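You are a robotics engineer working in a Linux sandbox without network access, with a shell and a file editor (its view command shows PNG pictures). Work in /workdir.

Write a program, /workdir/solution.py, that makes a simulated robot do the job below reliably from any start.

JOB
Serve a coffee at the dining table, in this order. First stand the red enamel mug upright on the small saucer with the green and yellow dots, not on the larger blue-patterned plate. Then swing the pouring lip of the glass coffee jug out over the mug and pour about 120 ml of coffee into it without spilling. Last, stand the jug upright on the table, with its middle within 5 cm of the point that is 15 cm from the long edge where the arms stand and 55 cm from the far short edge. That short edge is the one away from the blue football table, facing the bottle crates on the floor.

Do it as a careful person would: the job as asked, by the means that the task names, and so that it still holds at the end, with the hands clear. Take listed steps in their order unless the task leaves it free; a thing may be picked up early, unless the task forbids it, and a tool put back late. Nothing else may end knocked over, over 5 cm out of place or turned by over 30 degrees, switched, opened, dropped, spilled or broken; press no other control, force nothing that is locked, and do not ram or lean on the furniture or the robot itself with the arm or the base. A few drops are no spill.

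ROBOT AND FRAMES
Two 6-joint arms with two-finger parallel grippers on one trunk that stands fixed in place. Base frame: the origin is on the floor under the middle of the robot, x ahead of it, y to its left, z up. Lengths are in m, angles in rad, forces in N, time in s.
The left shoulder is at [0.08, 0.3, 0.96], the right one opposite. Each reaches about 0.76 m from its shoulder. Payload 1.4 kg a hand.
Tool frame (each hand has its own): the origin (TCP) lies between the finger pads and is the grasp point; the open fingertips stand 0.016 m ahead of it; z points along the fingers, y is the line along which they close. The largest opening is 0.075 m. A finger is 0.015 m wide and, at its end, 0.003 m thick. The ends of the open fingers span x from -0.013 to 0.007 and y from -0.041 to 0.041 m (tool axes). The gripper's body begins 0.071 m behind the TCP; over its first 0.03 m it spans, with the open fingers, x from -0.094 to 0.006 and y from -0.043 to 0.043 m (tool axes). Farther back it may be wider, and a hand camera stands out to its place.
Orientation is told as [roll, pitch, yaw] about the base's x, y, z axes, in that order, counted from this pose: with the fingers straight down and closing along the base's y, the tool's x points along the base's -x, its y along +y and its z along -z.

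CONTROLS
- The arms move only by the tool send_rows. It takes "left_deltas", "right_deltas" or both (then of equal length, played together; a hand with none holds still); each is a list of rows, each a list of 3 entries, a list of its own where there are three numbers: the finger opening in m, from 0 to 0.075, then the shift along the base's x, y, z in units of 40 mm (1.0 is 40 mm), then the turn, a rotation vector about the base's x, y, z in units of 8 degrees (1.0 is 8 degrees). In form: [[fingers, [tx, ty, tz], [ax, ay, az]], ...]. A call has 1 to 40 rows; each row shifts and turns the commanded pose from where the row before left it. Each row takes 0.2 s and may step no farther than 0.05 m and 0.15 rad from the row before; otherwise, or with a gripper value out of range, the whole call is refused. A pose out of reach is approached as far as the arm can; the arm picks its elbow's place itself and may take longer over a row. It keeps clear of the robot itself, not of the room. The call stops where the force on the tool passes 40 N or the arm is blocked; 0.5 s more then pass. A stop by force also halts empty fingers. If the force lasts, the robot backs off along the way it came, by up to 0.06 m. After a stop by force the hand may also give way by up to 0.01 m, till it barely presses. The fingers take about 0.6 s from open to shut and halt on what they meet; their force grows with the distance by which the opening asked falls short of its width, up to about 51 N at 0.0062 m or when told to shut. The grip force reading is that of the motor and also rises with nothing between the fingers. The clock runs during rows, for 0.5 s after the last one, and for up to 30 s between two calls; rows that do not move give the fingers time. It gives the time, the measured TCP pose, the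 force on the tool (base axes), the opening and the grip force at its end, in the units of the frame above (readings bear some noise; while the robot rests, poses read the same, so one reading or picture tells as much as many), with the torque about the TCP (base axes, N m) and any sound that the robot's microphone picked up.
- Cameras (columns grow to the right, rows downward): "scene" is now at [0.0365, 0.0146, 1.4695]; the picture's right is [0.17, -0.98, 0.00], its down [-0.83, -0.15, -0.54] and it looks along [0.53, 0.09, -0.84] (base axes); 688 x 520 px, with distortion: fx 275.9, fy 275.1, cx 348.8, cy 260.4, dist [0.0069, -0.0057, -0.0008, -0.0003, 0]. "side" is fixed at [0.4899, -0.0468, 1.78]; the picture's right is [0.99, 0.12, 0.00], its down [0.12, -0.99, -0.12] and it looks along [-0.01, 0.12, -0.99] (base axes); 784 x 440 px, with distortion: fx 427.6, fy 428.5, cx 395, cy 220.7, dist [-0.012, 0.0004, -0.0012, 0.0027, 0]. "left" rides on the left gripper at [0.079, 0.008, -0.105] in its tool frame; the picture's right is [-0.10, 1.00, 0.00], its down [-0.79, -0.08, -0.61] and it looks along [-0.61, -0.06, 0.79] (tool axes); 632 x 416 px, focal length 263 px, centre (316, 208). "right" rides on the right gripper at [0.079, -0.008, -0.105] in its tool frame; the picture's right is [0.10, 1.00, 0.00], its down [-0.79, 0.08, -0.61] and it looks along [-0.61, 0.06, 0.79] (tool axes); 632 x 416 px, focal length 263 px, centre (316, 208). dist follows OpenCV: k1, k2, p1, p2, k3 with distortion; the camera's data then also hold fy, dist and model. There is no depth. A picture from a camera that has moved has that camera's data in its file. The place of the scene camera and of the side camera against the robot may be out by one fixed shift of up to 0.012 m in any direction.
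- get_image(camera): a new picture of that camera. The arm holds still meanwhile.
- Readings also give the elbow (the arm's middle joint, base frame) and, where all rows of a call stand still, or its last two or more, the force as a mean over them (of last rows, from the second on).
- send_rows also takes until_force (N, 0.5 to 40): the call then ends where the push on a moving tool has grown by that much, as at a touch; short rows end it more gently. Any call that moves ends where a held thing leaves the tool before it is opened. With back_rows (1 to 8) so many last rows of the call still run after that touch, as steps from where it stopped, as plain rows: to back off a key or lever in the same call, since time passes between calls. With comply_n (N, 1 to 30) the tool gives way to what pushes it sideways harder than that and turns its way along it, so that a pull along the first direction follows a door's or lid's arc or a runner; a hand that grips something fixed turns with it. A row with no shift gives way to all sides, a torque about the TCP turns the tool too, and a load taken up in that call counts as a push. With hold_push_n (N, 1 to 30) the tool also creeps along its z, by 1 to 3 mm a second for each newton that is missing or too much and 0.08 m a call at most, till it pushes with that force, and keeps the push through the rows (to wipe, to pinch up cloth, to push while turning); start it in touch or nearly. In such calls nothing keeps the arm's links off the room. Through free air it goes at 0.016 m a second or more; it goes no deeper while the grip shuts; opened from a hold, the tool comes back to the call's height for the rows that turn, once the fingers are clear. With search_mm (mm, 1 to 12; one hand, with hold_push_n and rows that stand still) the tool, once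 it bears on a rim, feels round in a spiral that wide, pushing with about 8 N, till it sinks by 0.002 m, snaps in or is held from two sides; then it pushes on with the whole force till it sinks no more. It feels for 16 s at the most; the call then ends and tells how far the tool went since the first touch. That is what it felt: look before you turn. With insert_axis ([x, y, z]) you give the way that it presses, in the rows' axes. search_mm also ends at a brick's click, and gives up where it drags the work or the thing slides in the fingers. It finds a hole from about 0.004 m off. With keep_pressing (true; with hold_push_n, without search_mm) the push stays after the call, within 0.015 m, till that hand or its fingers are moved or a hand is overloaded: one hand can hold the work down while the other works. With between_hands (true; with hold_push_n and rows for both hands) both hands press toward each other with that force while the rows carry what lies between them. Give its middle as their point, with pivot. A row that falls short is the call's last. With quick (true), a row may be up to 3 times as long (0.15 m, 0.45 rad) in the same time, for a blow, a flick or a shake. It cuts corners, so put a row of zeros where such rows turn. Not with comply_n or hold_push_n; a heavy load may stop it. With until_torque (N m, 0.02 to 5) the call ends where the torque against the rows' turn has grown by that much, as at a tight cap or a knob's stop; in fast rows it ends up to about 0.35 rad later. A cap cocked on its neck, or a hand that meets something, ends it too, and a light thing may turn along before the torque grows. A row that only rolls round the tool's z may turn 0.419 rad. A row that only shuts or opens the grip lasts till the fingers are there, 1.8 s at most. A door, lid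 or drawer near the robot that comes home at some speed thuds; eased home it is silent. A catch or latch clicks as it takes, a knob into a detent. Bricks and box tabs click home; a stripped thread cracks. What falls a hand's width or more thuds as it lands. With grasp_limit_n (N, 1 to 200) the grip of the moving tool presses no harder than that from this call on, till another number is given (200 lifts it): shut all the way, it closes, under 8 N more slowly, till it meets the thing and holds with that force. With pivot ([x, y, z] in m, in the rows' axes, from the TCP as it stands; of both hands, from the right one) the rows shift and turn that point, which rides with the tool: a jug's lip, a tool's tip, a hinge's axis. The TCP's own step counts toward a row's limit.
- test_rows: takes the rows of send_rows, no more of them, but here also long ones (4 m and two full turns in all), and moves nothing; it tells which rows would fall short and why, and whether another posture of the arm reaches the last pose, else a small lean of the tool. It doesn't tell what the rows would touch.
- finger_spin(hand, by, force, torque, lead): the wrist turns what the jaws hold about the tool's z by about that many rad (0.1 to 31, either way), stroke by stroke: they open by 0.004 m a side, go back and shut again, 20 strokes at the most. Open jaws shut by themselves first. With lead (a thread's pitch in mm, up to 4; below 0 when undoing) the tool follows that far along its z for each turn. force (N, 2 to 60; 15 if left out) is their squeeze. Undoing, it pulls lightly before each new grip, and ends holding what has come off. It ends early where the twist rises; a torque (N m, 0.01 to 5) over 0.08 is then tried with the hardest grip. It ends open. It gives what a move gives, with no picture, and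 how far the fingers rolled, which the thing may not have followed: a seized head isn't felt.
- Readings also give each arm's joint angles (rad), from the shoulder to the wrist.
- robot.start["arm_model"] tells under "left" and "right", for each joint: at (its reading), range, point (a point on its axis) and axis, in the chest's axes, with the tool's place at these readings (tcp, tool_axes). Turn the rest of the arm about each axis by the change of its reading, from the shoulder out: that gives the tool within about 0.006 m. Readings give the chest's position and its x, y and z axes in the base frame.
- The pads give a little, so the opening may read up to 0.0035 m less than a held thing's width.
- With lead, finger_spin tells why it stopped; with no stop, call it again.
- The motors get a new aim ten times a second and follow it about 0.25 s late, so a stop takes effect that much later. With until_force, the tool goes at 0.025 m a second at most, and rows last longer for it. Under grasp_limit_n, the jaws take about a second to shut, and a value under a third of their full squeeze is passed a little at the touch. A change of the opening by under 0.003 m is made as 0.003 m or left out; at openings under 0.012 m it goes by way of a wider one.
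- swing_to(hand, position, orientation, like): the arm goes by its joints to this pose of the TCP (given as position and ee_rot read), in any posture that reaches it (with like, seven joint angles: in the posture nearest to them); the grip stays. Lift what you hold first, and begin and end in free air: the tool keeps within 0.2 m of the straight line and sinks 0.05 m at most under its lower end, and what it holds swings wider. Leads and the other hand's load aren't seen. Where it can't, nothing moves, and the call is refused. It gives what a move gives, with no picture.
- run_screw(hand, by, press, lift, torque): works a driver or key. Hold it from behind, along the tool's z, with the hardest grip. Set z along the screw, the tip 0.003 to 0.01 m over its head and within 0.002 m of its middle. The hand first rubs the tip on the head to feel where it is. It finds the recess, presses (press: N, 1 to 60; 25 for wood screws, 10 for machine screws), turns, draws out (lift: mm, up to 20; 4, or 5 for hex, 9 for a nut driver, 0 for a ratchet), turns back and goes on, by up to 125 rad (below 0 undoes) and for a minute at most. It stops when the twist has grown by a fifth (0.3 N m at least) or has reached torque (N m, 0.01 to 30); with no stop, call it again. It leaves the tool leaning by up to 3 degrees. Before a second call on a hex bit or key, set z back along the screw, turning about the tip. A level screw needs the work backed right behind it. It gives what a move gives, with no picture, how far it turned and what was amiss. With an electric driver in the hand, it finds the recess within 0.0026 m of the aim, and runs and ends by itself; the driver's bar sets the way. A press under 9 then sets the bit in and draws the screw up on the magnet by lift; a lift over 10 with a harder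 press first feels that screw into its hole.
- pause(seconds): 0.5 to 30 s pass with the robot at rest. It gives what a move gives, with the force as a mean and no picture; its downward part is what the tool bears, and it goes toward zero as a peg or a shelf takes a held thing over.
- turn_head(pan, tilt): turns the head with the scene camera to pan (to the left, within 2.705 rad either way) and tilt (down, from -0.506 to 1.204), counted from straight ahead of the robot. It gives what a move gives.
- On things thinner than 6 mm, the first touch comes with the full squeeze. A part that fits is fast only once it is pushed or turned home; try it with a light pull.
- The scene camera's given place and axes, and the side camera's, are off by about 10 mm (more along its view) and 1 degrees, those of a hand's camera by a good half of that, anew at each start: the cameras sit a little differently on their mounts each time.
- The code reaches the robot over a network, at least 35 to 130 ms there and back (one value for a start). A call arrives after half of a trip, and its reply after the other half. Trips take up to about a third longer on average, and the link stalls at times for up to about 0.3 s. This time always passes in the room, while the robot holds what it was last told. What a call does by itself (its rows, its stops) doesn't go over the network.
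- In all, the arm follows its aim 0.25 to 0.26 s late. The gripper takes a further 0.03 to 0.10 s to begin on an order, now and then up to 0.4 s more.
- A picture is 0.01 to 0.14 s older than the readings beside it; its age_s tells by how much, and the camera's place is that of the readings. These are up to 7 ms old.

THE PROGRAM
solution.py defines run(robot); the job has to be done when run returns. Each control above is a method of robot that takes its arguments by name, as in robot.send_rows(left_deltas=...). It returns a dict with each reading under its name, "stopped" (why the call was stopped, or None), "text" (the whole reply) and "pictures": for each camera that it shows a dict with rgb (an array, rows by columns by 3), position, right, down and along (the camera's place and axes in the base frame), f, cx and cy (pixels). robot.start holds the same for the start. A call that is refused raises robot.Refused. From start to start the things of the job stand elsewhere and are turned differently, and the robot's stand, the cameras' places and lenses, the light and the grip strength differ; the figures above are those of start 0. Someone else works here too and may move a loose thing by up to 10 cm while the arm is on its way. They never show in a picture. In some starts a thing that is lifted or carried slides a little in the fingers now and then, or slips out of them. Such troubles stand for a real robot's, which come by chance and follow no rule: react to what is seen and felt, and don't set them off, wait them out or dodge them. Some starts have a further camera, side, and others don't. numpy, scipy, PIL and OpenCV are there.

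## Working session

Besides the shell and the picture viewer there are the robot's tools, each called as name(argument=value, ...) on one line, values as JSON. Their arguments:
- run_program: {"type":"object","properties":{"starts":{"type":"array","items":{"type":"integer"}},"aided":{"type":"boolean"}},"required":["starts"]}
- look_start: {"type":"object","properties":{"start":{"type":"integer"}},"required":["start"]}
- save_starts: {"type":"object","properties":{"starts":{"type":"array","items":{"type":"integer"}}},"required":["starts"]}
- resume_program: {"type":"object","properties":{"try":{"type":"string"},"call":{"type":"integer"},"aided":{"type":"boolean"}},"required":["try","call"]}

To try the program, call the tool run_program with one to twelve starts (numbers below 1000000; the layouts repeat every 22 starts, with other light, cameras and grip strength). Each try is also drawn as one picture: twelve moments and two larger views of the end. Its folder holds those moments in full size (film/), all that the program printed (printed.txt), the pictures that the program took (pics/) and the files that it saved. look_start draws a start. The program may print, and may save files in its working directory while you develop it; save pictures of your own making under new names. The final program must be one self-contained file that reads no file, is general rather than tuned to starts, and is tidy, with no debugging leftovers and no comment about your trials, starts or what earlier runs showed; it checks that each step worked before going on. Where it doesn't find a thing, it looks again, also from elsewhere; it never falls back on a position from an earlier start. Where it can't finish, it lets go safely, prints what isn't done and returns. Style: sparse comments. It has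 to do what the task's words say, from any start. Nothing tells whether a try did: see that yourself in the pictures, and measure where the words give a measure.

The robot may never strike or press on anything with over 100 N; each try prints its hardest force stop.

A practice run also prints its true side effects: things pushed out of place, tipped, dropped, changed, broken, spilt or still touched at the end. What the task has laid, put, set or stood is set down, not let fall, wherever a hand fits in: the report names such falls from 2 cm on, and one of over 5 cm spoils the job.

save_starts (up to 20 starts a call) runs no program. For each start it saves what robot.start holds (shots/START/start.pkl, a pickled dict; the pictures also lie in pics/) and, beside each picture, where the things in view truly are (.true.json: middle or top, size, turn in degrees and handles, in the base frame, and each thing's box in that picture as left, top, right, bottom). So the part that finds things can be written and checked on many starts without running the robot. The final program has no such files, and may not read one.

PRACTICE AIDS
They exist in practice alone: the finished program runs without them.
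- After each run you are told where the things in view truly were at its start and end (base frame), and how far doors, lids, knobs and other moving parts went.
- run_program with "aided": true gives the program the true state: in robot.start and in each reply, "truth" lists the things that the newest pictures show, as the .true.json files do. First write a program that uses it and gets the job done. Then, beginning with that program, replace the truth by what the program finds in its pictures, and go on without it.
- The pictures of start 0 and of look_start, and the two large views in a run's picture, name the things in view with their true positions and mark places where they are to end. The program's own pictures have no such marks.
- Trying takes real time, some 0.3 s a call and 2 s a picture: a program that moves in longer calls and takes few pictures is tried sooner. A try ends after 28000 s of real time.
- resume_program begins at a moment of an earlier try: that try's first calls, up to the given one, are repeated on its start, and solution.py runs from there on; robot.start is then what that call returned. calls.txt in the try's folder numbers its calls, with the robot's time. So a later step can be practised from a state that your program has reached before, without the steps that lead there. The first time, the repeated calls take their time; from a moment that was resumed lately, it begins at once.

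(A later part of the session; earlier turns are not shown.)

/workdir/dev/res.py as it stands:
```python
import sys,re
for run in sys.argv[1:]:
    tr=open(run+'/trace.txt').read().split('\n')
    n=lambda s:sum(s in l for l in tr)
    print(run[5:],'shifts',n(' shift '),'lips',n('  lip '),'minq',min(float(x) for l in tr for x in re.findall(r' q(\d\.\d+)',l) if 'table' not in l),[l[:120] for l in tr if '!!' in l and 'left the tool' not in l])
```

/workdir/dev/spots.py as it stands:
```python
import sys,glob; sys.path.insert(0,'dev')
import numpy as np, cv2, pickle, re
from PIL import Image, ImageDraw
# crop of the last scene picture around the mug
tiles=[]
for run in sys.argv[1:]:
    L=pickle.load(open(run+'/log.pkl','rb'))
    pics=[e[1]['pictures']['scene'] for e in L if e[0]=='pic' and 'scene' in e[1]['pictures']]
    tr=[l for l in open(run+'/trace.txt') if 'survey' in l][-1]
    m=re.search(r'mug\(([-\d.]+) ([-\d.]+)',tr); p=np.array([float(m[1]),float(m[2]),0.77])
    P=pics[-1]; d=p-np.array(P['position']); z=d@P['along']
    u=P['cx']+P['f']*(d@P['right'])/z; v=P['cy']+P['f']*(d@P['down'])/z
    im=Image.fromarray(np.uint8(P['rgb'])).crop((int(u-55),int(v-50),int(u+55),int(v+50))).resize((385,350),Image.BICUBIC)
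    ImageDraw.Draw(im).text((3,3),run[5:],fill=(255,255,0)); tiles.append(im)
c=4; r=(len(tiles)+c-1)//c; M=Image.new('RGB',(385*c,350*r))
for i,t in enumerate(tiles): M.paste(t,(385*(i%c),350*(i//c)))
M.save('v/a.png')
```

run_program(starts=[20,22,23,24,25,26,27,28])

```text
start 20: the program ran to its end; ended at 208 s after 114 calls; force stops 0; side effects: none; picture: runs/053_start20/film.png
truly, at the start (base frame, m): enamel mug middle [0.522, -0.006, 0.799], turned -1.0 degrees; painted saucer middle [0.486, -0.161, 0.772], turned 69.0 degrees; coffee jug middle [0.467, -0.447, 0.812], turned 173.0 degrees; dining table top [0.8, -0.2, 0.76], turned 0.0 degrees; blue-rimmed glass middle [0.625, 0.42, 0.818], turned 10.0 degrees; four-six domino middle [0.523, -0.575, 0.765], turned 146.0 degrees; six-six domino middle [0.602, -0.564, 0.765], turned -169.0 degrees; blank-one domino middle [0.528, -0.656, 0.765], turned -111.0 degrees; blank-two domino middle [0.685, -0.568, 0.765], turned 143.0 degrees; citronella candle middle [0.8, 0.25, 0.802], turned 0.0 degrees; palm basket middle [0.8, -0.239, 0.796], turned 0.0 degrees; tostada middle [0.8, -0.239, 0.783], turned -180.0 degrees; one-three domino middle [0.61, -0.648, 0.765], turned 95.0 degrees
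truly, at the end (base frame, m): enamel mug middle [0.499, -0.155, 0.807], turned 6.0 degrees; painted saucer middle [0.486, -0.161, 0.772], turned 69.0 degrees; coffee jug middle [0.528, -0.385, 0.812], turned -1.0 degrees; four-six domino middle [0.523, -0.575, 0.765], turned 146.0 degrees; blank-one domino middle [0.528, -0.656, 0.765], turned -111.0 degrees
[114] END cpu 22 ml [0, 60] 113

start 22: the program ran to its end; ended at 138 s after 79 calls; force stops 0; side effects: none; picture: runs/053_start22/film.png
truly, at the start (base frame, m): enamel mug middle [0.479, 0.267, 0.799], turned -42.0 degrees; painted saucer middle [0.509, 0.034, 0.772], turned -30.0 degrees; coffee jug middle [0.663, -0.167, 0.812], turned -56.0 degrees; dining table top [0.813, 0.177, 0.76], turned 45.0 degrees; green chilli sauce bottle middle [0.558, 0.388, 0.837], turned -45.0 degrees; citronella candle middle [0.495, 0.495, 0.802], turned 45.0 degrees; blue-rimmed glass middle [0.251, 0.491, 0.818], turned 55.0 degrees; palm basket middle [0.721, 0.226, 0.796], turned 45.0 degrees; tostada middle [0.721, 0.225, 0.783], turned -135.0 degrees; tostada middle [0.72, 0.225, 0.779], turned 45.0 degrees; tostada middle [0.721, 0.226, 0.767], turned -171.0 degrees
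truly, at the end (base frame, m): enamel mug middle [0.522, 0.036, 0.807], turned 25.0 degrees; painted saucer middle [0.509, 0.034, 0.772], turned -30.0 degrees; coffee jug middle [0.736, -0.157, 0.812], turned -23.0 degrees; dining table top [0.813, 0.177, 0.76], turned 45.0 degrees; blue-rimmed glass middle [0.251, 0.491, 0.818], turned 55.0 degrees; citronella candle middle [0.495, 0.495, 0.802], turned 45.0 degrees; green chilli sauce bottle middle [0.558, 0.388, 0.837], turned -45.0 degrees; blue-rimmed glass middle [0.499, 0.739, 0.818], turned -136.0 degrees
[79] END cpu 13 ml [0, 88] 125

start 23: the program ran to its end; ended at 197 s after 110 calls; force stops 0; side effects: none; picture: runs/053_start23/film.png
truly, at the start (base frame, m): enamel mug middle [0.534, 0.272, 0.799], turned 64.0 degrees; painted saucer middle [0.551, 0.085, 0.772], turned -96.0 degrees; coffee jug middle [0.558, -0.121, 0.812], turned -1.0 degrees; dining table top [0.9, -0.05, 0.76], turned 0.0 degrees; blank-one domino middle [0.628, -0.506, 0.765], turned -111.0 degrees; six-six domino middle [0.702, -0.414, 0.765], turned -169.0 degrees; one-three domino middle [0.71, -0.498, 0.765], turned 95.0 degrees; green chilli sauce bottle middle [0.781, 0.28, 0.837], turned -90.0 degrees; one-two domino middle [0.636, -0.586, 0.765], turned 72.0 degrees; blank-two domino middle [0.785, -0.418, 0.765], turned 143.0 degrees; blue-rimmed glass middle [0.725, 0.57, 0.818], turned 10.0 degrees; two-five domino middle [0.713, -0.583, 0.765], turned 116.0 degrees
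truly, at the end (base frame, m): enamel mug middle [0.566, 0.085, 0.807], turned 23.0 degrees; painted saucer middle [0.551, 0.085, 0.772], turned -96.0 degrees; coffee jug middle [0.707, -0.18, 0.812], turned -64.0 degrees; dining table top [0.9, -0.05, 0.76], turned 0.0 degrees
[19] the mug is not where it was expected
[104] no hand can move the jug by its rim
[105] no hand can move the jug by its rim
[106] no hand can move the jug by its rim
[107] no hand can move the jug by its rim
[108] no hand can move the jug by its rim
[109] no hand can move the jug by its rim
[110] no hand can move the jug by its rim
[110] Not done: the jug is not in its place
[110] END cpu 33 ml [0, 72] 118

start 24: the program ran to its end; ended at 258 s after 142 calls; force stops 0; side effects: none; picture: runs/053_start24/film.png
truly, at the start (base frame, m): enamel mug middle [0.516, 0.253, 0.799], turned -177.0 degrees; painted saucer middle [0.576, -0.089, 0.772], turned -133.0 degrees; coffee jug middle [0.666, -0.274, 0.812], turned -89.0 degrees; dining table top [0.85, -0.15, 0.76], turned 0.0 degrees; four-six domino middle [0.573, -0.525, 0.765], turned 146.0 degrees; blue-rimmed glass middle [0.675, 0.47, 0.818], turned 10.0 degrees; six-six domino middle [0.652, -0.514, 0.765], turned -169.0 degrees; blank-one domino middle [0.578, -0.606, 0.765], turned -111.0 degrees; one-three domino middle [0.66, -0.598, 0.765], turned 95.0 degrees
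truly, at the end (base frame, m): enamel mug middle [0.557, -0.09, 0.807], turned 171.0 degrees; painted saucer middle [0.576, -0.089, 0.772], turned -133.0 degrees; coffee jug middle [0.589, -0.316, 0.812], turned 18.0 degrees; dining table top [0.85, -0.15, 0.76], turned 0.0 degrees; four-six domino middle [0.573, -0.525, 0.765], turned 146.0 degrees; blank-one domino middle [0.578, -0.606, 0.765], turned -111.0 degrees
[15] the mug has been moved
[38] the left arm fell short with its load
[56] the grip on the mug is not sound
[142] END cpu 30 ml [0] 138

start 25: the program ran to its end; ended at 191 s after 107 calls; force stops 0; side effects: none; picture: runs/053_start25/film.png
truly, at the start (base frame, m): enamel mug middle [0.653, 0.267, 0.799], turned 140.0 degrees; painted saucer middle [0.543, -0.04, 0.772], turned 166.0 degrees; coffee jug middle [0.5, -0.261, 0.812], turned -151.0 degrees; dining table top [0.85, -0.15, 0.76], turned 0.0 degrees; four-six domino middle [0.573, -0.525, 0.765], turned 146.0 degrees; blue-rimmed glass middle [0.675, 0.47, 0.818], turned 10.0 degrees; six-six domino middle [0.652, -0.514, 0.765], turned -169.0 degrees; blank-one domino middle [0.578, -0.606, 0.765], turned -111.0 degrees; one-three domino middle [0.66, -0.598, 0.765], turned 95.0 degrees; blank-two domino middle [0.735, -0.518, 0.765], turned 143.0 degrees; one-two domino middle [0.586, -0.686, 0.765], turned 72.0 degrees
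truly, at the end (base frame, m): enamel mug middle [0.523, -0.04, 0.807], turned 158.0 degrees; painted saucer middle [0.543, -0.04, 0.772], turned 166.0 degrees; coffee jug middle [0.572, -0.333, 0.812], turned -79.0 degrees; dining table top [0.85, -0.15, 0.76], turned 0.0 degrees; four-six domino middle [0.573, -0.525, 0.765], turned 146.0 degrees; blank-one domino middle [0.578, -0.606, 0.765], turned -111.0 degrees
[107] END cpu 19 ml [0, 32, 92] 114

start 26: the program ran to its end; ended at 214 s after 122 calls; force stops 0; side effects: none; picture: runs/053_start26/film.png
truly, at the start (base frame, m): enamel mug middle [0.631, 0.414, 0.799], turned -62.0 degrees; painted saucer middle [0.533, 0.186, 0.772], turned -159.0 degrees; coffee jug middle [0.682, -0.104, 0.812], turned 77.0 degrees; dining table top [0.85, 0.0, 0.76], turned 0.0 degrees; four-six domino middle [0.573, -0.375, 0.765], turned 146.0 degrees; blank-one domino middle [0.578, -0.456, 0.765], turned -111.0 degrees; six-six domino middle [0.652, -0.364, 0.765], turned -169.0 degrees; one-three domino middle [0.66, -0.448, 0.765], turned 95.0 degrees; one-two domino middle [0.586, -0.536, 0.765], turned 72.0 degrees; blank-two domino middle [0.735, -0.368, 0.765], turned 143.0 degrees; two-five domino middle [0.663, -0.533, 0.765], turned 116.0 degrees; two-six domino middle [0.575, -0.618, 0.765], turned 58.0 degrees; three-four domino middle [0.736, -0.45, 0.765], turned 100.0 degrees; blue-rimmed glass middle [0.675, 0.62, 0.818], turned 10.0 degrees; blank-three domino middle [0.735, -0.527, 0.765], turned 155.0 degrees; three-three domino middle [0.814, -0.367, 0.765], turned 149.0 degrees
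truly, at the end (base frame, m): enamel mug middle [0.546, 0.172, 0.807], turned -5.0 degrees; painted saucer middle [0.533, 0.186, 0.772], turned -159.0 degrees; coffee jug middle [0.561, -0.154, 0.812], turned -146.0 degrees; dining table top [0.85, 0.0, 0.76], turned 0.0 degrees; blank-one domino middle [0.578, -0.456, 0.765], turned -111.0 degrees; four-six domino middle [0.573, -0.375, 0.765], turned 146.0 degrees; one-two domino middle [0.586, -0.536, 0.765], turned 72.0 degrees; two-six domino middle [0.575, -0.618, 0.765], turned 58.0 degrees
[59] the grip on the jug is not sound
[122] END cpu 22 ml [0, 106] 120

start 27: the program ran to its end; ended at 218 s after 117 calls; force stops 0; side effects: none; picture: runs/053_start27/film.png
truly, at the start (base frame, m): enamel mug middle [0.539, 0.303, 0.799], turned -49.0 degrees; painted saucer middle [0.556, 0.112, 0.772], turned -117.0 degrees; coffee jug middle [0.627, -0.161, 0.812], turned 55.0 degrees; dining table top [0.9, -0.05, 0.76], turned 0.0 degrees; four-six domino middle [0.623, -0.425, 0.765], turned 146.0 degrees; blank-one domino middle [0.628, -0.506, 0.765], turned -111.0 degrees; six-six domino middle [0.702, -0.414, 0.765], turned -169.0 degrees; one-three domino middle [0.71, -0.498, 0.765], turned 95.0 degrees; one-two domino middle [0.636, -0.586, 0.765], turned 72.0 degrees; blank-two domino middle [0.785, -0.418, 0.765], turned 143.0 degrees; blue-rimmed glass middle [0.725, 0.57, 0.818], turned 10.0 degrees; two-five domino middle [0.713, -0.583, 0.765], turned 116.0 degrees; two-six domino middle [0.625, -0.668, 0.765], turned 58.0 degrees
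truly, at the end (base frame, m): enamel mug middle [0.569, 0.106, 0.807], turned 2.0 degrees; painted saucer middle [0.556, 0.112, 0.772], turned -117.0 degrees; coffee jug middle [0.603, -0.206, 0.812], turned -148.0 degrees; dining table top [0.9, -0.05, 0.76], turned 0.0 degrees
[117] END cpu 21 ml [0, 95] 116

start 28: the program ran to its end; ended at 193 s after 106 calls; force stops 0; side effects: none; picture: runs/053_start28/film.png
truly, at the start (base frame, m): enamel mug middle [0.62, 0.31, 0.799], turned 22.0 degrees; painted saucer middle [0.525, 0.087, 0.772], turned 150.0 degrees; coffee jug middle [0.556, -0.18, 0.812], turned 146.0 degrees; dining table top [0.85, -0.1, 0.76], turned 0.0 degrees; four-six domino middle [0.573, -0.475, 0.765], turned 146.0 degrees; blank-one domino middle [0.578, -0.556, 0.765], turned -111.0 degrees; blue-rimmed glass middle [0.675, 0.52, 0.818], turned 10.0 degrees; one-three domino middle [0.66, -0.548, 0.765], turned 95.0 degrees; one-two domino middle [0.586, -0.636, 0.765], turned 72.0 degrees; two-five domino middle [0.663, -0.633, 0.765], turned 116.0 degrees
truly, at the end (base frame, m): enamel mug middle [0.535, 0.087, 0.807], turned 16.0 degrees; painted saucer middle [0.525, 0.087, 0.772], turned 150.0 degrees; coffee jug middle [0.588, -0.282, 0.812], turned 19.0 degrees; dining table top [0.85, -0.1, 0.76], turned 0.0 degrees; four-six domino middle [0.573, -0.475, 0.765], turned 146.0 degrees; blank-one domino middle [0.578, -0.556, 0.765], turned -111.0 degrees
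[106] END cpu 19 ml [0, 49, 105] 116
```

```bash
cd /workdir && python3 dev/res.py runs/053_*; grep -v "  see" runs/053_start23/trace.txt | cut -c1-180 | sed -n '3,32p'; echo; grep -v "  see" runs/053_start24/trace.txt | cut -c1-180 | sed -n '4,40p'; python3 dev/spots.py runs/053_*
```

```text
053_start20 shifts 3 lips 4 minq 0.42 []
053_start22 shifts 1 lips 6 minq 0.32 []
053_start23 shifts 3 lips 6 minq 0.14 []
053_start24 shifts 5 lips 4 minq 0.26 ["[35 54s] !! [('left ', 'row 5 (row 5: the arm is stretched; short by 0.007 m and 0.052 rad)')]"]
053_start25 shifts 2 lips 11 minq 0.38 []
053_start26 shifts 3 lips 6 minq 0.33 ["[41 54s] !! [('left ', 'row 5 (row 5: joint 4 at its end (1 is at the shoulder); short by 0.006 m and 0.0 rad)')]"]
053_start27 shifts 3 lips 6 minq 0.38 ["[57 92s] !! [('right', 'row 2 (row 2: joint 4 at its end (1 is at the shoulder); short by 0.01 m and 0.0 rad)')]"]
053_start28 shifts 2 lips 8 minq 0.38 []
[12 10s] table (0.914 -0.057 0.760 y0 t0) q0.41
[13 10s] survey mug(0.538 0.248 0.760 y63 t0) saucer(0.561 0.077 0.760 y0 t0) jug(0.567 -0.103 0.760 y93 t0) goal [ 0.644 -0.228] depth 50.1
[13 10s] shift mug left cost 0.3 dip 50 head -25 -> (0.561 0.077 0.768 y3 t0) True
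[19 21s] >>> the mug is not where it was expected
[22 27s] survey mug(0.624 0.236 0.760 y69 t0) saucer(0.561 0.077 0.760 y0 t0) jug(0.567 -0.103 0.760 y93 t0) goal [ 0.644 -0.228] depth 49.9
[22 27s] shift mug left cost 0.4 dip 50 head 57 -> (0.561 0.077 0.768 y24 t0) True
[36 45s] took mug left w 0.0068 off [ 3 -3  0] [-1.  1. -0.] offset [-13   9   0]
[37 50s] carried left w 0.0068 err [ 0  3 -4] [0. 1. 1.] gap 17 F [2.8, -1.5, -1.2]
[49 76s] survey mug(0.567 0.071 0.768 y21 t0) saucer(0.561 0.077 0.760 y21 t0) jug(0.567 -0.103 0.760 y93 t0) goal [ 0.644 -0.228] depth 50.1
[49 76s] plan right cost 5.1 az 60 dip 0
[49 76s] shift jug right cost 6.7 dip 41 head 14 -> (0.657 -0.063 0.760 y120 t0) True
[61 93s] took jug right w 0.0094 off [-3 -7  0] [-0.  0.  1.] offset [-13  14  10]
[64 102s] carried right w 0.0364 err [ 1  2 -7] [-0.  0. -0.] gap 7 F [5.6, 2.8, -1.0]
[66 107s] survey mug(0.567 0.071 0.768 y21 t0) saucer(0.560 0.077 0.760 y21 t0) jug(0.665 -0.048 0.760 y117 t0) goal [ 0.644 -0.228] depth 48.7
[66 107s] plan right cost 5.2 az 60 dip 0
[79 127s] took jug right w 0.0153 off [1 3 1] [-2. -0. -1.] offset [-9 16 10]
[80 134s] carried right w 0.0149 err [ 1 -1  8] [ 0. -0.  0.] gap 48 F [-3.1, -4.1, -4.9]
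[83 141s] in hand q0.42 w 0.0149 [ 2 -1  0] [ 2. -1.  2.]
[84 141s]   ml 0.0
[84 141s]   lip q0.60 [ 16   1 102] tilt 29.6 guess 29.6 
[86 144s]   ml 0.0
[86 144s]   lip q0.59 [-2 -2 86] tilt 38.7 guess 39.5 
[88 146s]   ml 0.0
[88 146s]   lip q0.61 [-4 -5 82] tilt 40.0 guess 39.3 
[88 146s] dose 75 had 0.0 onset 52.1 rest 40.0 felt 40.0 seen 40.0 true None w 0.0149 gap 52
[90 150s]   ml 72.0
[90 150s]   lip q0.59 [-8  0 86] tilt 40.9 guess 40.2 
[92 152s]   ml 71.2
[92 152s]   lip q0.63 [ -6 -11  76] tilt 46.1 guess 45.7 
[94 154s]   ml 72.0

[13 10s] survey mug(0.530 0.254 0.760 y-174 t0) saucer(0.573 -0.090 0.760 y0 t0) jug(0.689 -0.274 0.760 y0 t0) goal [ 0.578 -0.313] depth 42.2
[13 10s] shift mug left cost 0.1 dip 42 head -16 -> (0.573 -0.090 0.768 y-174 t0) True
[15 16s] >>> the mug has been moved
[18 23s] survey mug(0.521 0.181 0.760 y-171 t0) saucer(0.567 -0.089 0.760 y0 t0) jug(0.688 -0.274 0.760 y0 t0) goal [ 0.578 -0.313] depth 42.2
[18 23s] shift mug left cost 0.2 dip 42 head -43 -> (0.567 -0.089 0.768 y-171 t0) True
[31 40s] took mug left w 0.0086 off [-2  9  0] [-4. -1. -0.] offset [4 5 5]
[32 47s] carried left w 0.0064 err [ 4  1 10] [-0. -1. -0.] gap 7 F [-8.0, 4.0, -1.3]
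[35 54s] !! [('left ', 'row 5 (row 5: the arm is stretched; short by 0.007 m and 0.052 rad)')]
[38 64s] carried left w 0.0362 err [ 3 -4 -3] [0. 0. 0.] gap 6 F [4.9, -1.4, -1.3]
[38 64s] >>> the left arm fell short with its load
[41 73s] survey mug(0.541 0.173 0.760 y-81 t0) saucer(0.566 -0.088 0.760 y0 t0) jug(0.688 -0.274 0.760 y0 t0) goal [ 0.578 -0.313] depth 42.2
[41 73s] shift mug left cost 1.3 dip 42 head -89 -> (0.566 -0.088 0.768 y-51 t0) True
[56 93s] >>> the grip on the mug is not sound
[60 103s] survey mug(0.538 0.179 0.760 y-141 t0) saucer(0.565 -0.088 0.760 y0 t0) jug(0.689 -0.274 0.760 y0 t0) goal [ 0.578 -0.313] depth 42.3
[60 103s] shift mug left cost 0.7 dip 42 head 47 -> (0.565 -0.088 0.768 y174 t0) True
[75 122s] took mug left w 0.008 off [-4  2 -2] [-1. -3.  2.] offset [-2 -7  2]
[76 128s] carried left w 0.0074 err [ 3 -1 10] [-1. -1.  1.] gap 5 F [-5.9, 5.9, -2.2]
[89 151s] survey mug(0.577 -0.095 0.768 y171 t0) saucer(0.571 -0.088 0.760 y0 t0) jug(0.689 -0.274 0.760 y0 t0) goal [ 0.578 -0.313] depth 42.2
[89 151s] plan right cost 3.8 az 54 dip 7
[89 151s] shift jug right cost 1.2 dip 41 head -9 -> (0.689 -0.274 0.760 y50 t0) True
[103 169s] took jug right w 0.008 off [ 5 -8  3] [-2. -2. -0.] offset [ 3 16 13]
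[106 179s] carried right w 0.0355 err [ 2  1 -8] [-0.  0. -0.] gap 8 F [6.8, -0.2, -1.5]
[108 183s] survey mug(0.576 -0.094 0.768 y171 t0) saucer(0.572 -0.088 0.760 y171 t0) jug(0.690 -0.258 0.760 y45 t0) goal [ 0.578 -0.313] depth 42.7
[108 183s] plan right cost 3.8 az 54 dip 7
[121 200s] took jug right w 0.015 off [ 1  2 -1] [ 0. -3. -1.] offset [-8  2 27]
[122 207s] carried right w 0.0144 err [5 3 4] [ 1. -1.  0.] gap 57 F [3.8, 0.7, -10.0]
[125 216s] in hand q0.48 w 0.0141 [ 2 -1  0] [ 1. -0.  2.]
[126 216s]   ml 0.0
[126 216s]   lip q0.46 [ -7 -48 123] tilt 19.1 guess 18.2 
[128 221s]   ml 0.0
[128 221s]   lip q0.49 [-5 18 88] tilt 48.7 guess 46.0 
[130 223s]   ml 0.0
[130 223s]   lip q0.64 [-5  5 75] tilt 49.0 guess 49.8 
[132 225s]   ml 0.0
[132 225s]   lip q0.58 [-5 -3 67] tilt 49.3 guess 48.6 
[132 225s] dose 75 had 0.0 onset 58.7 rest 46.6 felt 45.7 seen 49.3 true None w 0.0141 gap 33
[134 230s]   ml 138.1
```

View /workdir/v/a.png

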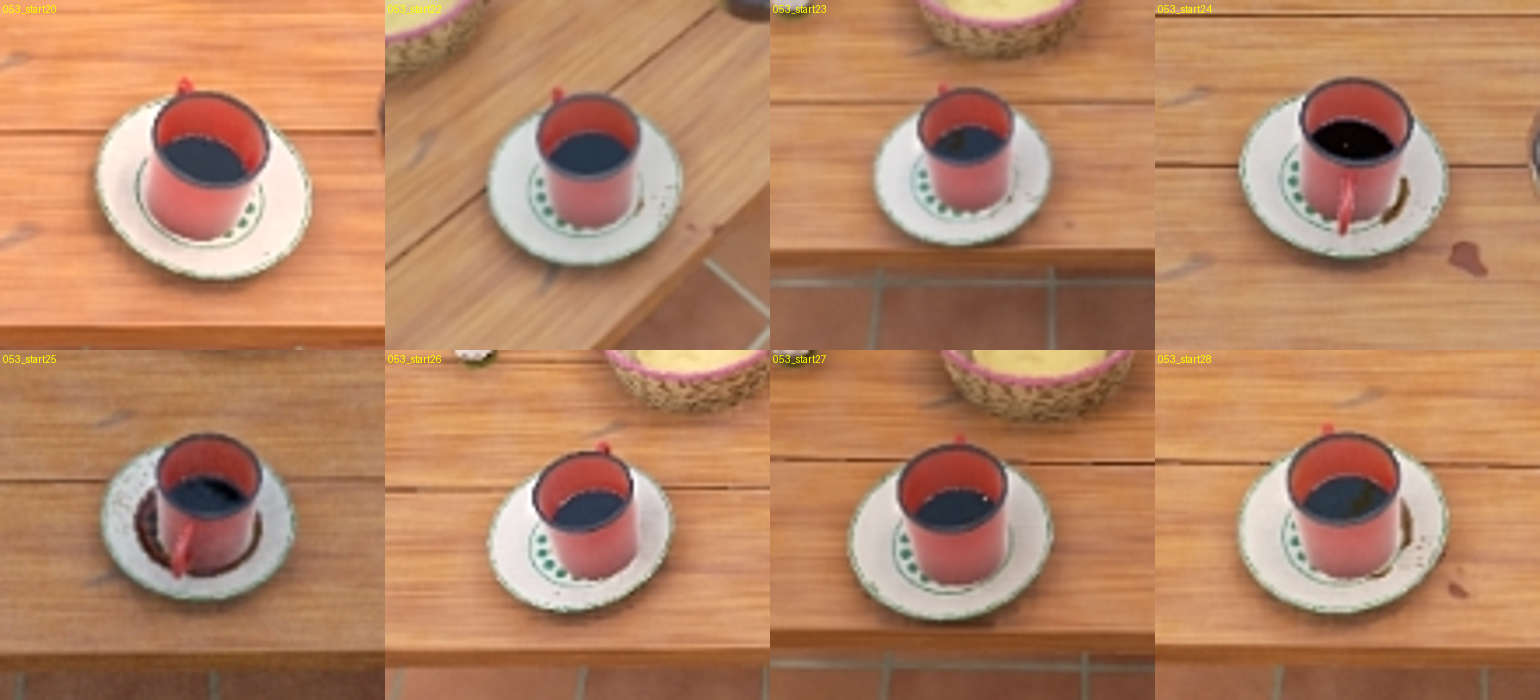

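```bash
cd /workdir && wc -l src/*.py && cat src/f_job.py
```

```text
  218 src/a_math.py
  215 src/b_view.py
  258 src/c_things.py
  163 src/d_rig.py
  252 src/e_plan.py
  363 src/f_job.py
 1469 total

# ---------------------------------------------------------------- the job

WANTED_ML = 120
ML_PER_RAD = 690
JUG_GOAL = np.r_[np.array([0.15, 0.55]) - TABLE_HALF, 0]
JUG_MIDDLE = -0.014 * X


def on_table(pose):
    return upright([*pose.p[:2], TABLE_Z], pose.yaw)


def apart(a, b):
    return norm((a.p - b.p)[..., :2])


def parked(arm):
    return as_right(arm.hand, Pose([0.21, -0.47, 0.97], pointing(-0.85, rad(84))))


def see(view, thing, outline, guess, search):
    """The thing near where it is expected, as a hand's camera sees it."""
    fit = fit_near(view, outline, guess, search)
    if fit.quality < (0.36 if search is FIRST_LOOK else 0.26) or norm(fit.pose.up - guess.up) > 0.35:
        raise Trouble(f"the {thing.name} is not where it was expected")
    return fit.pose


class Job:
    def __init__(self, robot):
        self.rig = Rig(robot)
        self.things = self.mug, self.saucer, self.jug = Mug(), Saucer(), Jug()
        self.table = self.room = self.pan = self.onset = None
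        self.depths, self.poured, self.served, self.surveyed = [], 0.0, False, False
        self.setbacks = self.strokes = 0

    # ------------------------------------------------------------ looking

    def begin(self):
        """Clear the view, and find each hand's camera on the way."""
        for arm in self.rig.arms:
            if not arm.lens:
                pictures = [self.rig.picture(arm.hand)]
                arm.move(arm.aim + 0.08 * Z)
                pictures.append(self.rig.picture(arm.hand))
                arm.move(parked(arm))
                arm.calibrate([*pictures, self.rig.picture(arm.hand)])
        best = NO_FIT
        for pan in (0, -0.2, 0.2, -0.4, 0.4):
            view = self.rig.look(pan)
            stated = view.pose
            fit = find_table(view)
            if fit.quality > best.quality:
                best, self.pan, mount = fit, pan, stated.inverse @ view.pose
            if best.quality > 0.33:
                break
        if best.quality < 0.2:
            raise Trouble("the table's edges are not to be seen")
        self.table, self.rig.head_mount = best.pose, mount

    def spot(self, view, thing):
        """The thing in a view of the whole table, or None."""
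        guesses = [fit.pose for fit in candidates(view, self.table, thing)]
        guesses += filter(None, [thing.pose, thing is self.saucer and self.mug.pose])
        fit = best_of([fit_near(view, thing.body, on_table(guess), FROM_ABOVE) for guess in guesses])
        return with_handle(view, thing, fit.pose) if fit.quality > thing.plain else None

    def survey(self):
        """Park both arms and find everything anew, turning the head where something does not show."""
        if not self.table:
            self.begin()
        for arm in self.rig.arms:
            self.travel(arm, parked(arm))
        whole = self.rig.look(self.pan)
        for thing in self.things:
            for pan in (0, 0.35, -0.35, 0.7, -0.7):
                view = self.rig.look(self.pan + pan) if pan else whole
                pose = self.spot(view, thing)
                if pose:
                    break
            else:
                raise Trouble(f"the {thing.name} is not to be seen standing on the table")
            thing.pose = on_table(pose)
            if thing is self.jug:
                self.depths.append(coffee_in_jug(view, pose))
        if apart(self.mug.pose, self.saucer.pose) < 0.05:
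            self.mug.pose += SEAT
        self.room = Room(self.rig, self.table, whole, self.things, self.room)

    # ------------------------------------------------------------ moving and gripping

    def travel(self, arm, goal, opening=OPEN):
        arm.opening = opening
        if norm(goal.p - arm.aim.p) > 0.001:
            arm.move(*(free_way(self.room, arm, goal) if self.room else [goal]))

    def take(self, arm, thing, grip, opening, widths):
        """Steer the fingers to a grip and shut them. Gives the grip that was got."""
        self.travel(arm, backed_off(thing.pose @ grip), opening)
        seen = see(arm.look(), thing, thing.outline, thing.pose, FIRST_LOOK)
        if apart(seen, thing.pose) > 0.045 + 0.01 * self.setbacks or abs(wrap(seen.yaw - thing.pose.yaw)) > 0.4:
            raise Trouble(f"the {thing.name} has been moved")
        for distance in (0.045, 0.018, 0):
            arm.settle(backed_off(seen @ grip, distance))
            before, seen = seen, see(arm.look(), thing, thing.outline, seen, NEXT_LOOK)
            if norm((seen @ grip).p - (before @ grip).p) > 0.011 + 0.25 * distance:
                raise Trouble(f"the {thing.name} has shifted")
        arm.grip(0)
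        view = arm.look()
        seen = see(view, thing, thing.outline, seen, NEXT_LOOK)
        held = seen.inverse @ view.hand
        if not widths[0] < arm.width < widths[1] or norm(held.p - grip.p) > 0.012:
            raise Trouble(f"the grip on the {thing.name} is not sound")
        arm.twist, arm.offset = held.inverse @ Pose(R=thing.pose.R.T @ seen.R) @ held, seen.p - thing.pose.p
        return held

    def carry(self, arm, thing, held, route, land):
        """Take a thing along a route in one call, lifting it first and setting it down if it is to land."""
        tools, load = [arm.own(pose @ held) for pose in route], Load(thing.weight, held.inverse(MIDDLE))
        lifting = not arm.laden
        if lifting and min(slack(arm.hand, tool, load) for tool in tools) < -0.04:
            raise Trouble(f"the {thing.name} cannot be carried with this grip")
        arm.load = load
        commands = arm.taking_up(4)[1:] if lifting else []
        commands += arm.course(tools, 0.08, 0.4, 33 - len(commands))
        arm.send(commands + (arm.taking_up(6)[::-1] if land else commands[-1:]))
        if land:
            self.let_go(arm)

    def let_go(self, arm):
        arm.load, arm.twist, arm.offset = NO_LOAD, Pose(), 0 * Z
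        if not arm.opening:
            arm.grip(0.036)
        if arm.opening < OPEN:
            arm.move(backed_off(arm.aim, 0.05), backed_off(arm.aim), speed=0.1)
            arm.opening = OPEN

    def shift(self, thing, stroke, onto_saucer=False):
        """Move a thing by its rim; should that fail, take it back."""
        arm, route, aloft = stroke.arm, stroke.route, stroke.route + thing.lift * Z
        held = self.take(arm, thing, stroke.grip, 0.04, (0.002, 0.012))
        try:
            self.carry(arm, thing, held, [*aloft] + [route[-1]] * (not onto_saucer), not onto_saucer)
            if onto_saucer:
                self.seat_mug(arm, held, aloft[-1])
        finally:
            if arm.laden:
                reached = norm(arm.own(aloft @ held).p - arm.aim.p).argmin()
                self.carry(arm, thing, held, [*aloft[reached::-1], route[0]], True)

    # ------------------------------------------------------------ the mug

    def seat_mug(self, arm, held, over):
        """Lower the mug into the saucer's well while the other hand's camera sees both."""
        watcher, saucer, self.mug.pose = self.rig.other(arm), self.saucer.pose, over
        hand = arm_balls(arm.hand, arm.pose)
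        busy = np.vstack([hand, arm_balls(arm.hand, backed_off(arm.pose + -0.03 * Z))])
        wanted = np.vstack([saucer(ring(0.09, 0.02, 12)), over(ring(0.05, MUG_TOP))])
        self.travel(watcher, plan_watch(self.room, watcher, saucer(MIDDLE), wanted, busy, hand[1:], rad(32))[0])
        link, search = Pose(), FIRST_LOOK
        for attempt in range(5):
            view, felt = watcher.look(), arm.pose @ held.inverse
            mug = see(view, self.mug, self.mug.body, link @ felt, search)
            view.cover_balls(mug.place(self.mug.balls))
            saucer = see(view, self.saucer, self.saucer.body, saucer, search)
            link, search = mug @ felt.inverse, NEXT_LOOK
            shift = saucer(SEAT) - mug.p
            if norm(shift[:2]) > 0.12:
                raise Trouble("the saucer has been moved")
            goal = arm.pose.turned(between(mug.up, unit(saucer.up + 0.3 * Z)), felt.p) + shift
            if norm(shift[:2]) < 0.003 + 0.002 * attempt and shift[2] > -0.016:
                arm.nudge(goal + -0.002 * Z)
                arm.send(arm.taking_up(2)[::-1])
                return self.let_go(arm)
            if norm(shift[:2]) > 0.012:
                arm.nudge(goal + max(0.025, -shift[2]) * Z)
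            arm.settle(goal + 0.009 * Z)
        raise Trouble("the mug does not come over the saucer")

    def place_mug(self):
        mug, saucer = self.mug, self.saucer
        if apart(mug.pose, saucer.pose) < 0.018:
            return True
        turns = rad(np.arange(-105, 106, 15))
        crosswise = cos(mug.pose.yaw + turns - self.table.yaw - pi / 2) ** 2
        routes = bowed_routes(self.room, mug, saucer.pose(SEAT), turns, 0.3 * abs(turns) + crosswise, [saucer])
        stroke = plan_stroke(self.room, mug, *routes)
        if not stroke.whole:
            stroke.route.p[:, 2] = TABLE_Z
        self.shift(mug, stroke, stroke.whole)
        return False

    # ------------------------------------------------------------ the coffee

    def bring_jug(self, stands, costs):
        """One stroke by the rim toward the best of these poses."""
        turns = wrap(stands.yaw - self.jug.pose.yaw)
        turns, i = np.r_[turns, turns - 2 * pi * np.sign(turns)], np.tile(np.arange(len(turns)), 2)
        costs = costs[i] + 0.9 * abs(turns) + 7 * apart(stands, self.jug.pose)[i]
        best = np.argsort(costs)[:150]
        routes = bowed_routes(self.room, self.jug, stands.p[i[best]], turns[best], costs[best])
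        self.shift(self.jug, plan_stroke(self.room, self.jug, *routes))

    def serve(self):
        if self.served:
            return True
        if not self.place_mug():
            return False
        room, jug, rim = self.room, self.jug, self.mug.pose(MUG_TOP * Z)
        _, arm, grip, azimuth = plan = plan_pour(room, jug, rim)
        ready = pouring(rim, azimuth, READY_TILT)
        over = ready @ tipped(-READY_TILT)
        cost = plan_carry(room, arm, jug, grip, jug.pose, over)[1] + stand_costs(room, arm, jug, grip, jug.pose)
        if cost > 4 + 2 * self.strokes:
            stands, costs = free_stands(room, jug, jug.pose.p)
            self.strokes += 1
            costs += sum(stand_costs(room, arm, jug, grip, stands @ upright(0 * Z, yaw)) for yaw in (-0.17, 0.17))
            self.bring_jug(stands, costs + room.doubt(stands) + 0.7 * abs(wrap(stands.yaw - azimuth)))
            return False
        held = self.take(arm, jug, grip, 0.03, (0.012, 0.0195))
        try:
            self.carry(arm, jug, held, plan_carry(room, arm, jug, held, jug.pose, over)[0], False)
            self.pour(plan, held, ready)
        finally:
            for _ in range(3):
                if arm.laden:
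                    self.put_jug(arm, held, over)
        return False

    def in_hand(self, arm, held):
        """The grip on the jug as it is now. A handle that has tipped wedges the fingers apart."""
        view, held = arm.look(), tipped(40 * arm.given).inverse @ held
        fit = fit_near(view, self.jug.outline, view.hand @ held.inverse, NEXT_LOOK)
        return fit.pose.inverse @ view.hand if fit.quality > 0.35 else held

    def pour(self, plan, held, ready):
        """Pour in doses; between them the other hand's camera reads the mug and steers the lip."""
        _, arm, grip, azimuth = plan
        watcher, mug, axis = self.rig.other(arm), self.mug.pose, level(azimuth + pi / 2)
        self.travel(watcher, watch_pour(self.room, arm, self.jug, mug(MUG_TOP * Z), grip, azimuth)[0])
        arm.check_hold()
        arm.move(arm.own(ready @ held), speed=0.06, spin=0.35)
        held = self.in_hand(arm, held)
        self.onset = self.onset or rad(57.2 - 850 * (np.median(self.depths) - 0.044))
        link, bias, attempt, dosed = None, None, 0, False
        while attempt < 7 and self.onset < rad(80):
            view, felt, search = watcher.look(), arm.pose @ held.inverse, NEXT_LOOK if link else FIRST_LOOK
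            mug = see(view, self.mug, self.mug.body, mug, search)
            self.poured = coffee_in_mug(view, mug)
            self.jug.weight = Jug.weight - 0.0098 * self.poured
            if self.poured > WANTED_ML - 7:
                self.served = True
                return
            arm.check_hold()
            view.cover_balls(mug.place(self.mug.balls))
            if not link and apart(mug, see(view, self.saucer, self.saucer.body, mug + -SEAT, NEXT_LOOK)) > 0.03:
                raise Trouble("the mug is off the saucer")
            view.pose = view.pose.turned(between(mug.up, Z), mug.p)
            jug = see(view, self.jug, self.jug.body, link @ felt if link else felt, search)
            # The tilt shows best in the first look. The joints count on from there, and doses from the first dose.
            link, bias = jug @ felt.inverse, bias if link else jug.tilt - felt.tilt
            if not dosed:
                tilt = felt.tilt + bias
            rest = max(tilt, self.onset - rad(12))
            miss = pouring(mug.p + MUG_TOP * Z, azimuth, rest)(JUG_LIP) - lowest_of_rim(jug)
            if norm(miss[:2]) > 0.06:
                raise Trouble("the mug is not under the lip")
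            if rest - tilt < rad(3) and norm(miss) < 0.005 + 0.001 * attempt:
                self.dose(arm, held, azimuth, tilt, min(WANTED_ML + 1 - self.poured, 75))
                attempt, dosed = 0, True
            else:
                aim = arm.aim.turned(turn(axis, rest - tilt), (arm.aim @ held.inverse)(JUG_LIP))
                arm.move(aim + miss * (1 if attempt == 0 else 0.75), speed=0.05, spin=0.2)
                tilt, attempt = rest, attempt + 1
        raise Trouble("the lip does not come over the mug" if attempt else "no more coffee comes")

    def dose(self, arm, held, azimuth, rest, amount):
        """A short, full stream, since a trickle would run down the glass; then time for the waves to die down."""
        start = self.onset + rad(7)
        peak = start + amount / ML_PER_RAD
        tilts = np.r_[np.linspace(rest, start, 4)[1:3], np.linspace(peak, start, 1 + int(amount / 16))[::-1],
                      np.linspace(peak, rest, 4)[1:], [rest] * 7]
        lip = (arm.aim @ held.inverse)(JUG_LIP)
        drop = pouring(lip, azimuth, tilts)(JUG_LIP) - pouring(lip, azimuth, rest)(JUG_LIP)
        poses = arm.aim.turned(turn(level(azimuth + pi / 2), tilts - rest), lip) + drop
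        try:
            arm.send(braced(arm.hand, poses, arm.load))
        except Trouble:
            arm.move(poses[-1])
            raise
        self.onset += amount / ML_PER_RAD

    def put_jug(self, arm, held, over):
        """Stand the jug on its goal or as near to it as this hand can; with the mug still to fill, where it stood."""
        room, jug, watcher = self.room, self.jug, self.rig.other(arm)
        held, lean = self.in_hand(arm, held), max(0.0, LEAN - 40 * arm.given)
        here = (arm.aim + -arm.offset) @ arm.twist.inverse @ held.inverse
        if norm((here(JUG_LIP) - over(JUG_LIP))[:2]) > 0.1:
            over = upright(here.p + 0.02 * Z, here.yaw)
        goal, yaw = (self.table(JUG_GOAL), over.yaw) if self.served else (jug.pose(JUG_MIDDLE), jug.pose.yaw)
        stands, costs = free_stands(room, jug, goal)
        off, stands = norm(stands.p - goal), stands @ Pose(-JUG_MIDDLE)
        costs += stand_costs(room, arm, jug, held, stands, lean) + 0.5 * abs(wrap(stands.yaw - yaw))
        costs += (off > 0.001) * (3 + 10 * off + room.doubt(stands))
        best = np.argsort(costs)[:8]
        routes, extra = zip(*(plan_carry(room, arm, jug, held, stands[i], over, lean) for i in best))
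        i = np.argmin(costs[best] + extra)
        route = [*routes[i][::-1], *(stands[best[i]] + [0.008 * Z, 0 * Z])]
        try:
            arm.move(arm.aim + 0.02 * Z, arm.own(route[0] @ held), speed=0.06, spin=0.35)
            self.travel(watcher, parked(watcher))
            self.carry(arm, jug, held, route, True)
        except Trouble as trouble:
            print(trouble)
            arm.failures.append(arm.aim.up)

    def place_jug(self):
        if not self.place_mug():
            return False
        goal = self.table(JUG_GOAL)
        if norm(self.jug.pose(JUG_MIDDLE) - goal) < 0.018:
            return True
        yaws = self.jug.pose.yaw + rad(np.arange(-60, 61, 10))
        self.bring_jug(upright(goal, yaws) @ Pose(-JUG_MIDDLE), 0 * yaws)
        return False

    # ------------------------------------------------------------ the whole

    def recover(self):
        self.setbacks += 1
        for arm in self.rig.arms:
            arm.failures.append(arm.aim.up)
            try:
                self.let_go(arm)
            except Trouble as trouble:
                print(trouble)

    def see_through(self, work):
        """Look and act until the step is seen to be done."""
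        self.setbacks = self.strokes = 0
        for _ in range(14):
            try:
                if not self.surveyed:
                    self.survey()
                self.surveyed = False
                self.surveyed = work()
            except Trouble as trouble:
                print(trouble)
                self.recover()
            if self.surveyed or self.setbacks > 6:
                break
        return self.surveyed


def run(robot):
    job = Job(robot)
    steps = [(job.place_mug, "the mug is not on the saucer"), (job.serve, "the coffee is not poured"),
             (job.place_jug, "the jug is not in its place")]
    while steps and job.see_through(steps[0][0]):
        steps.pop(0)
    for _, undone in steps:
        print("Not done:", undone)
```

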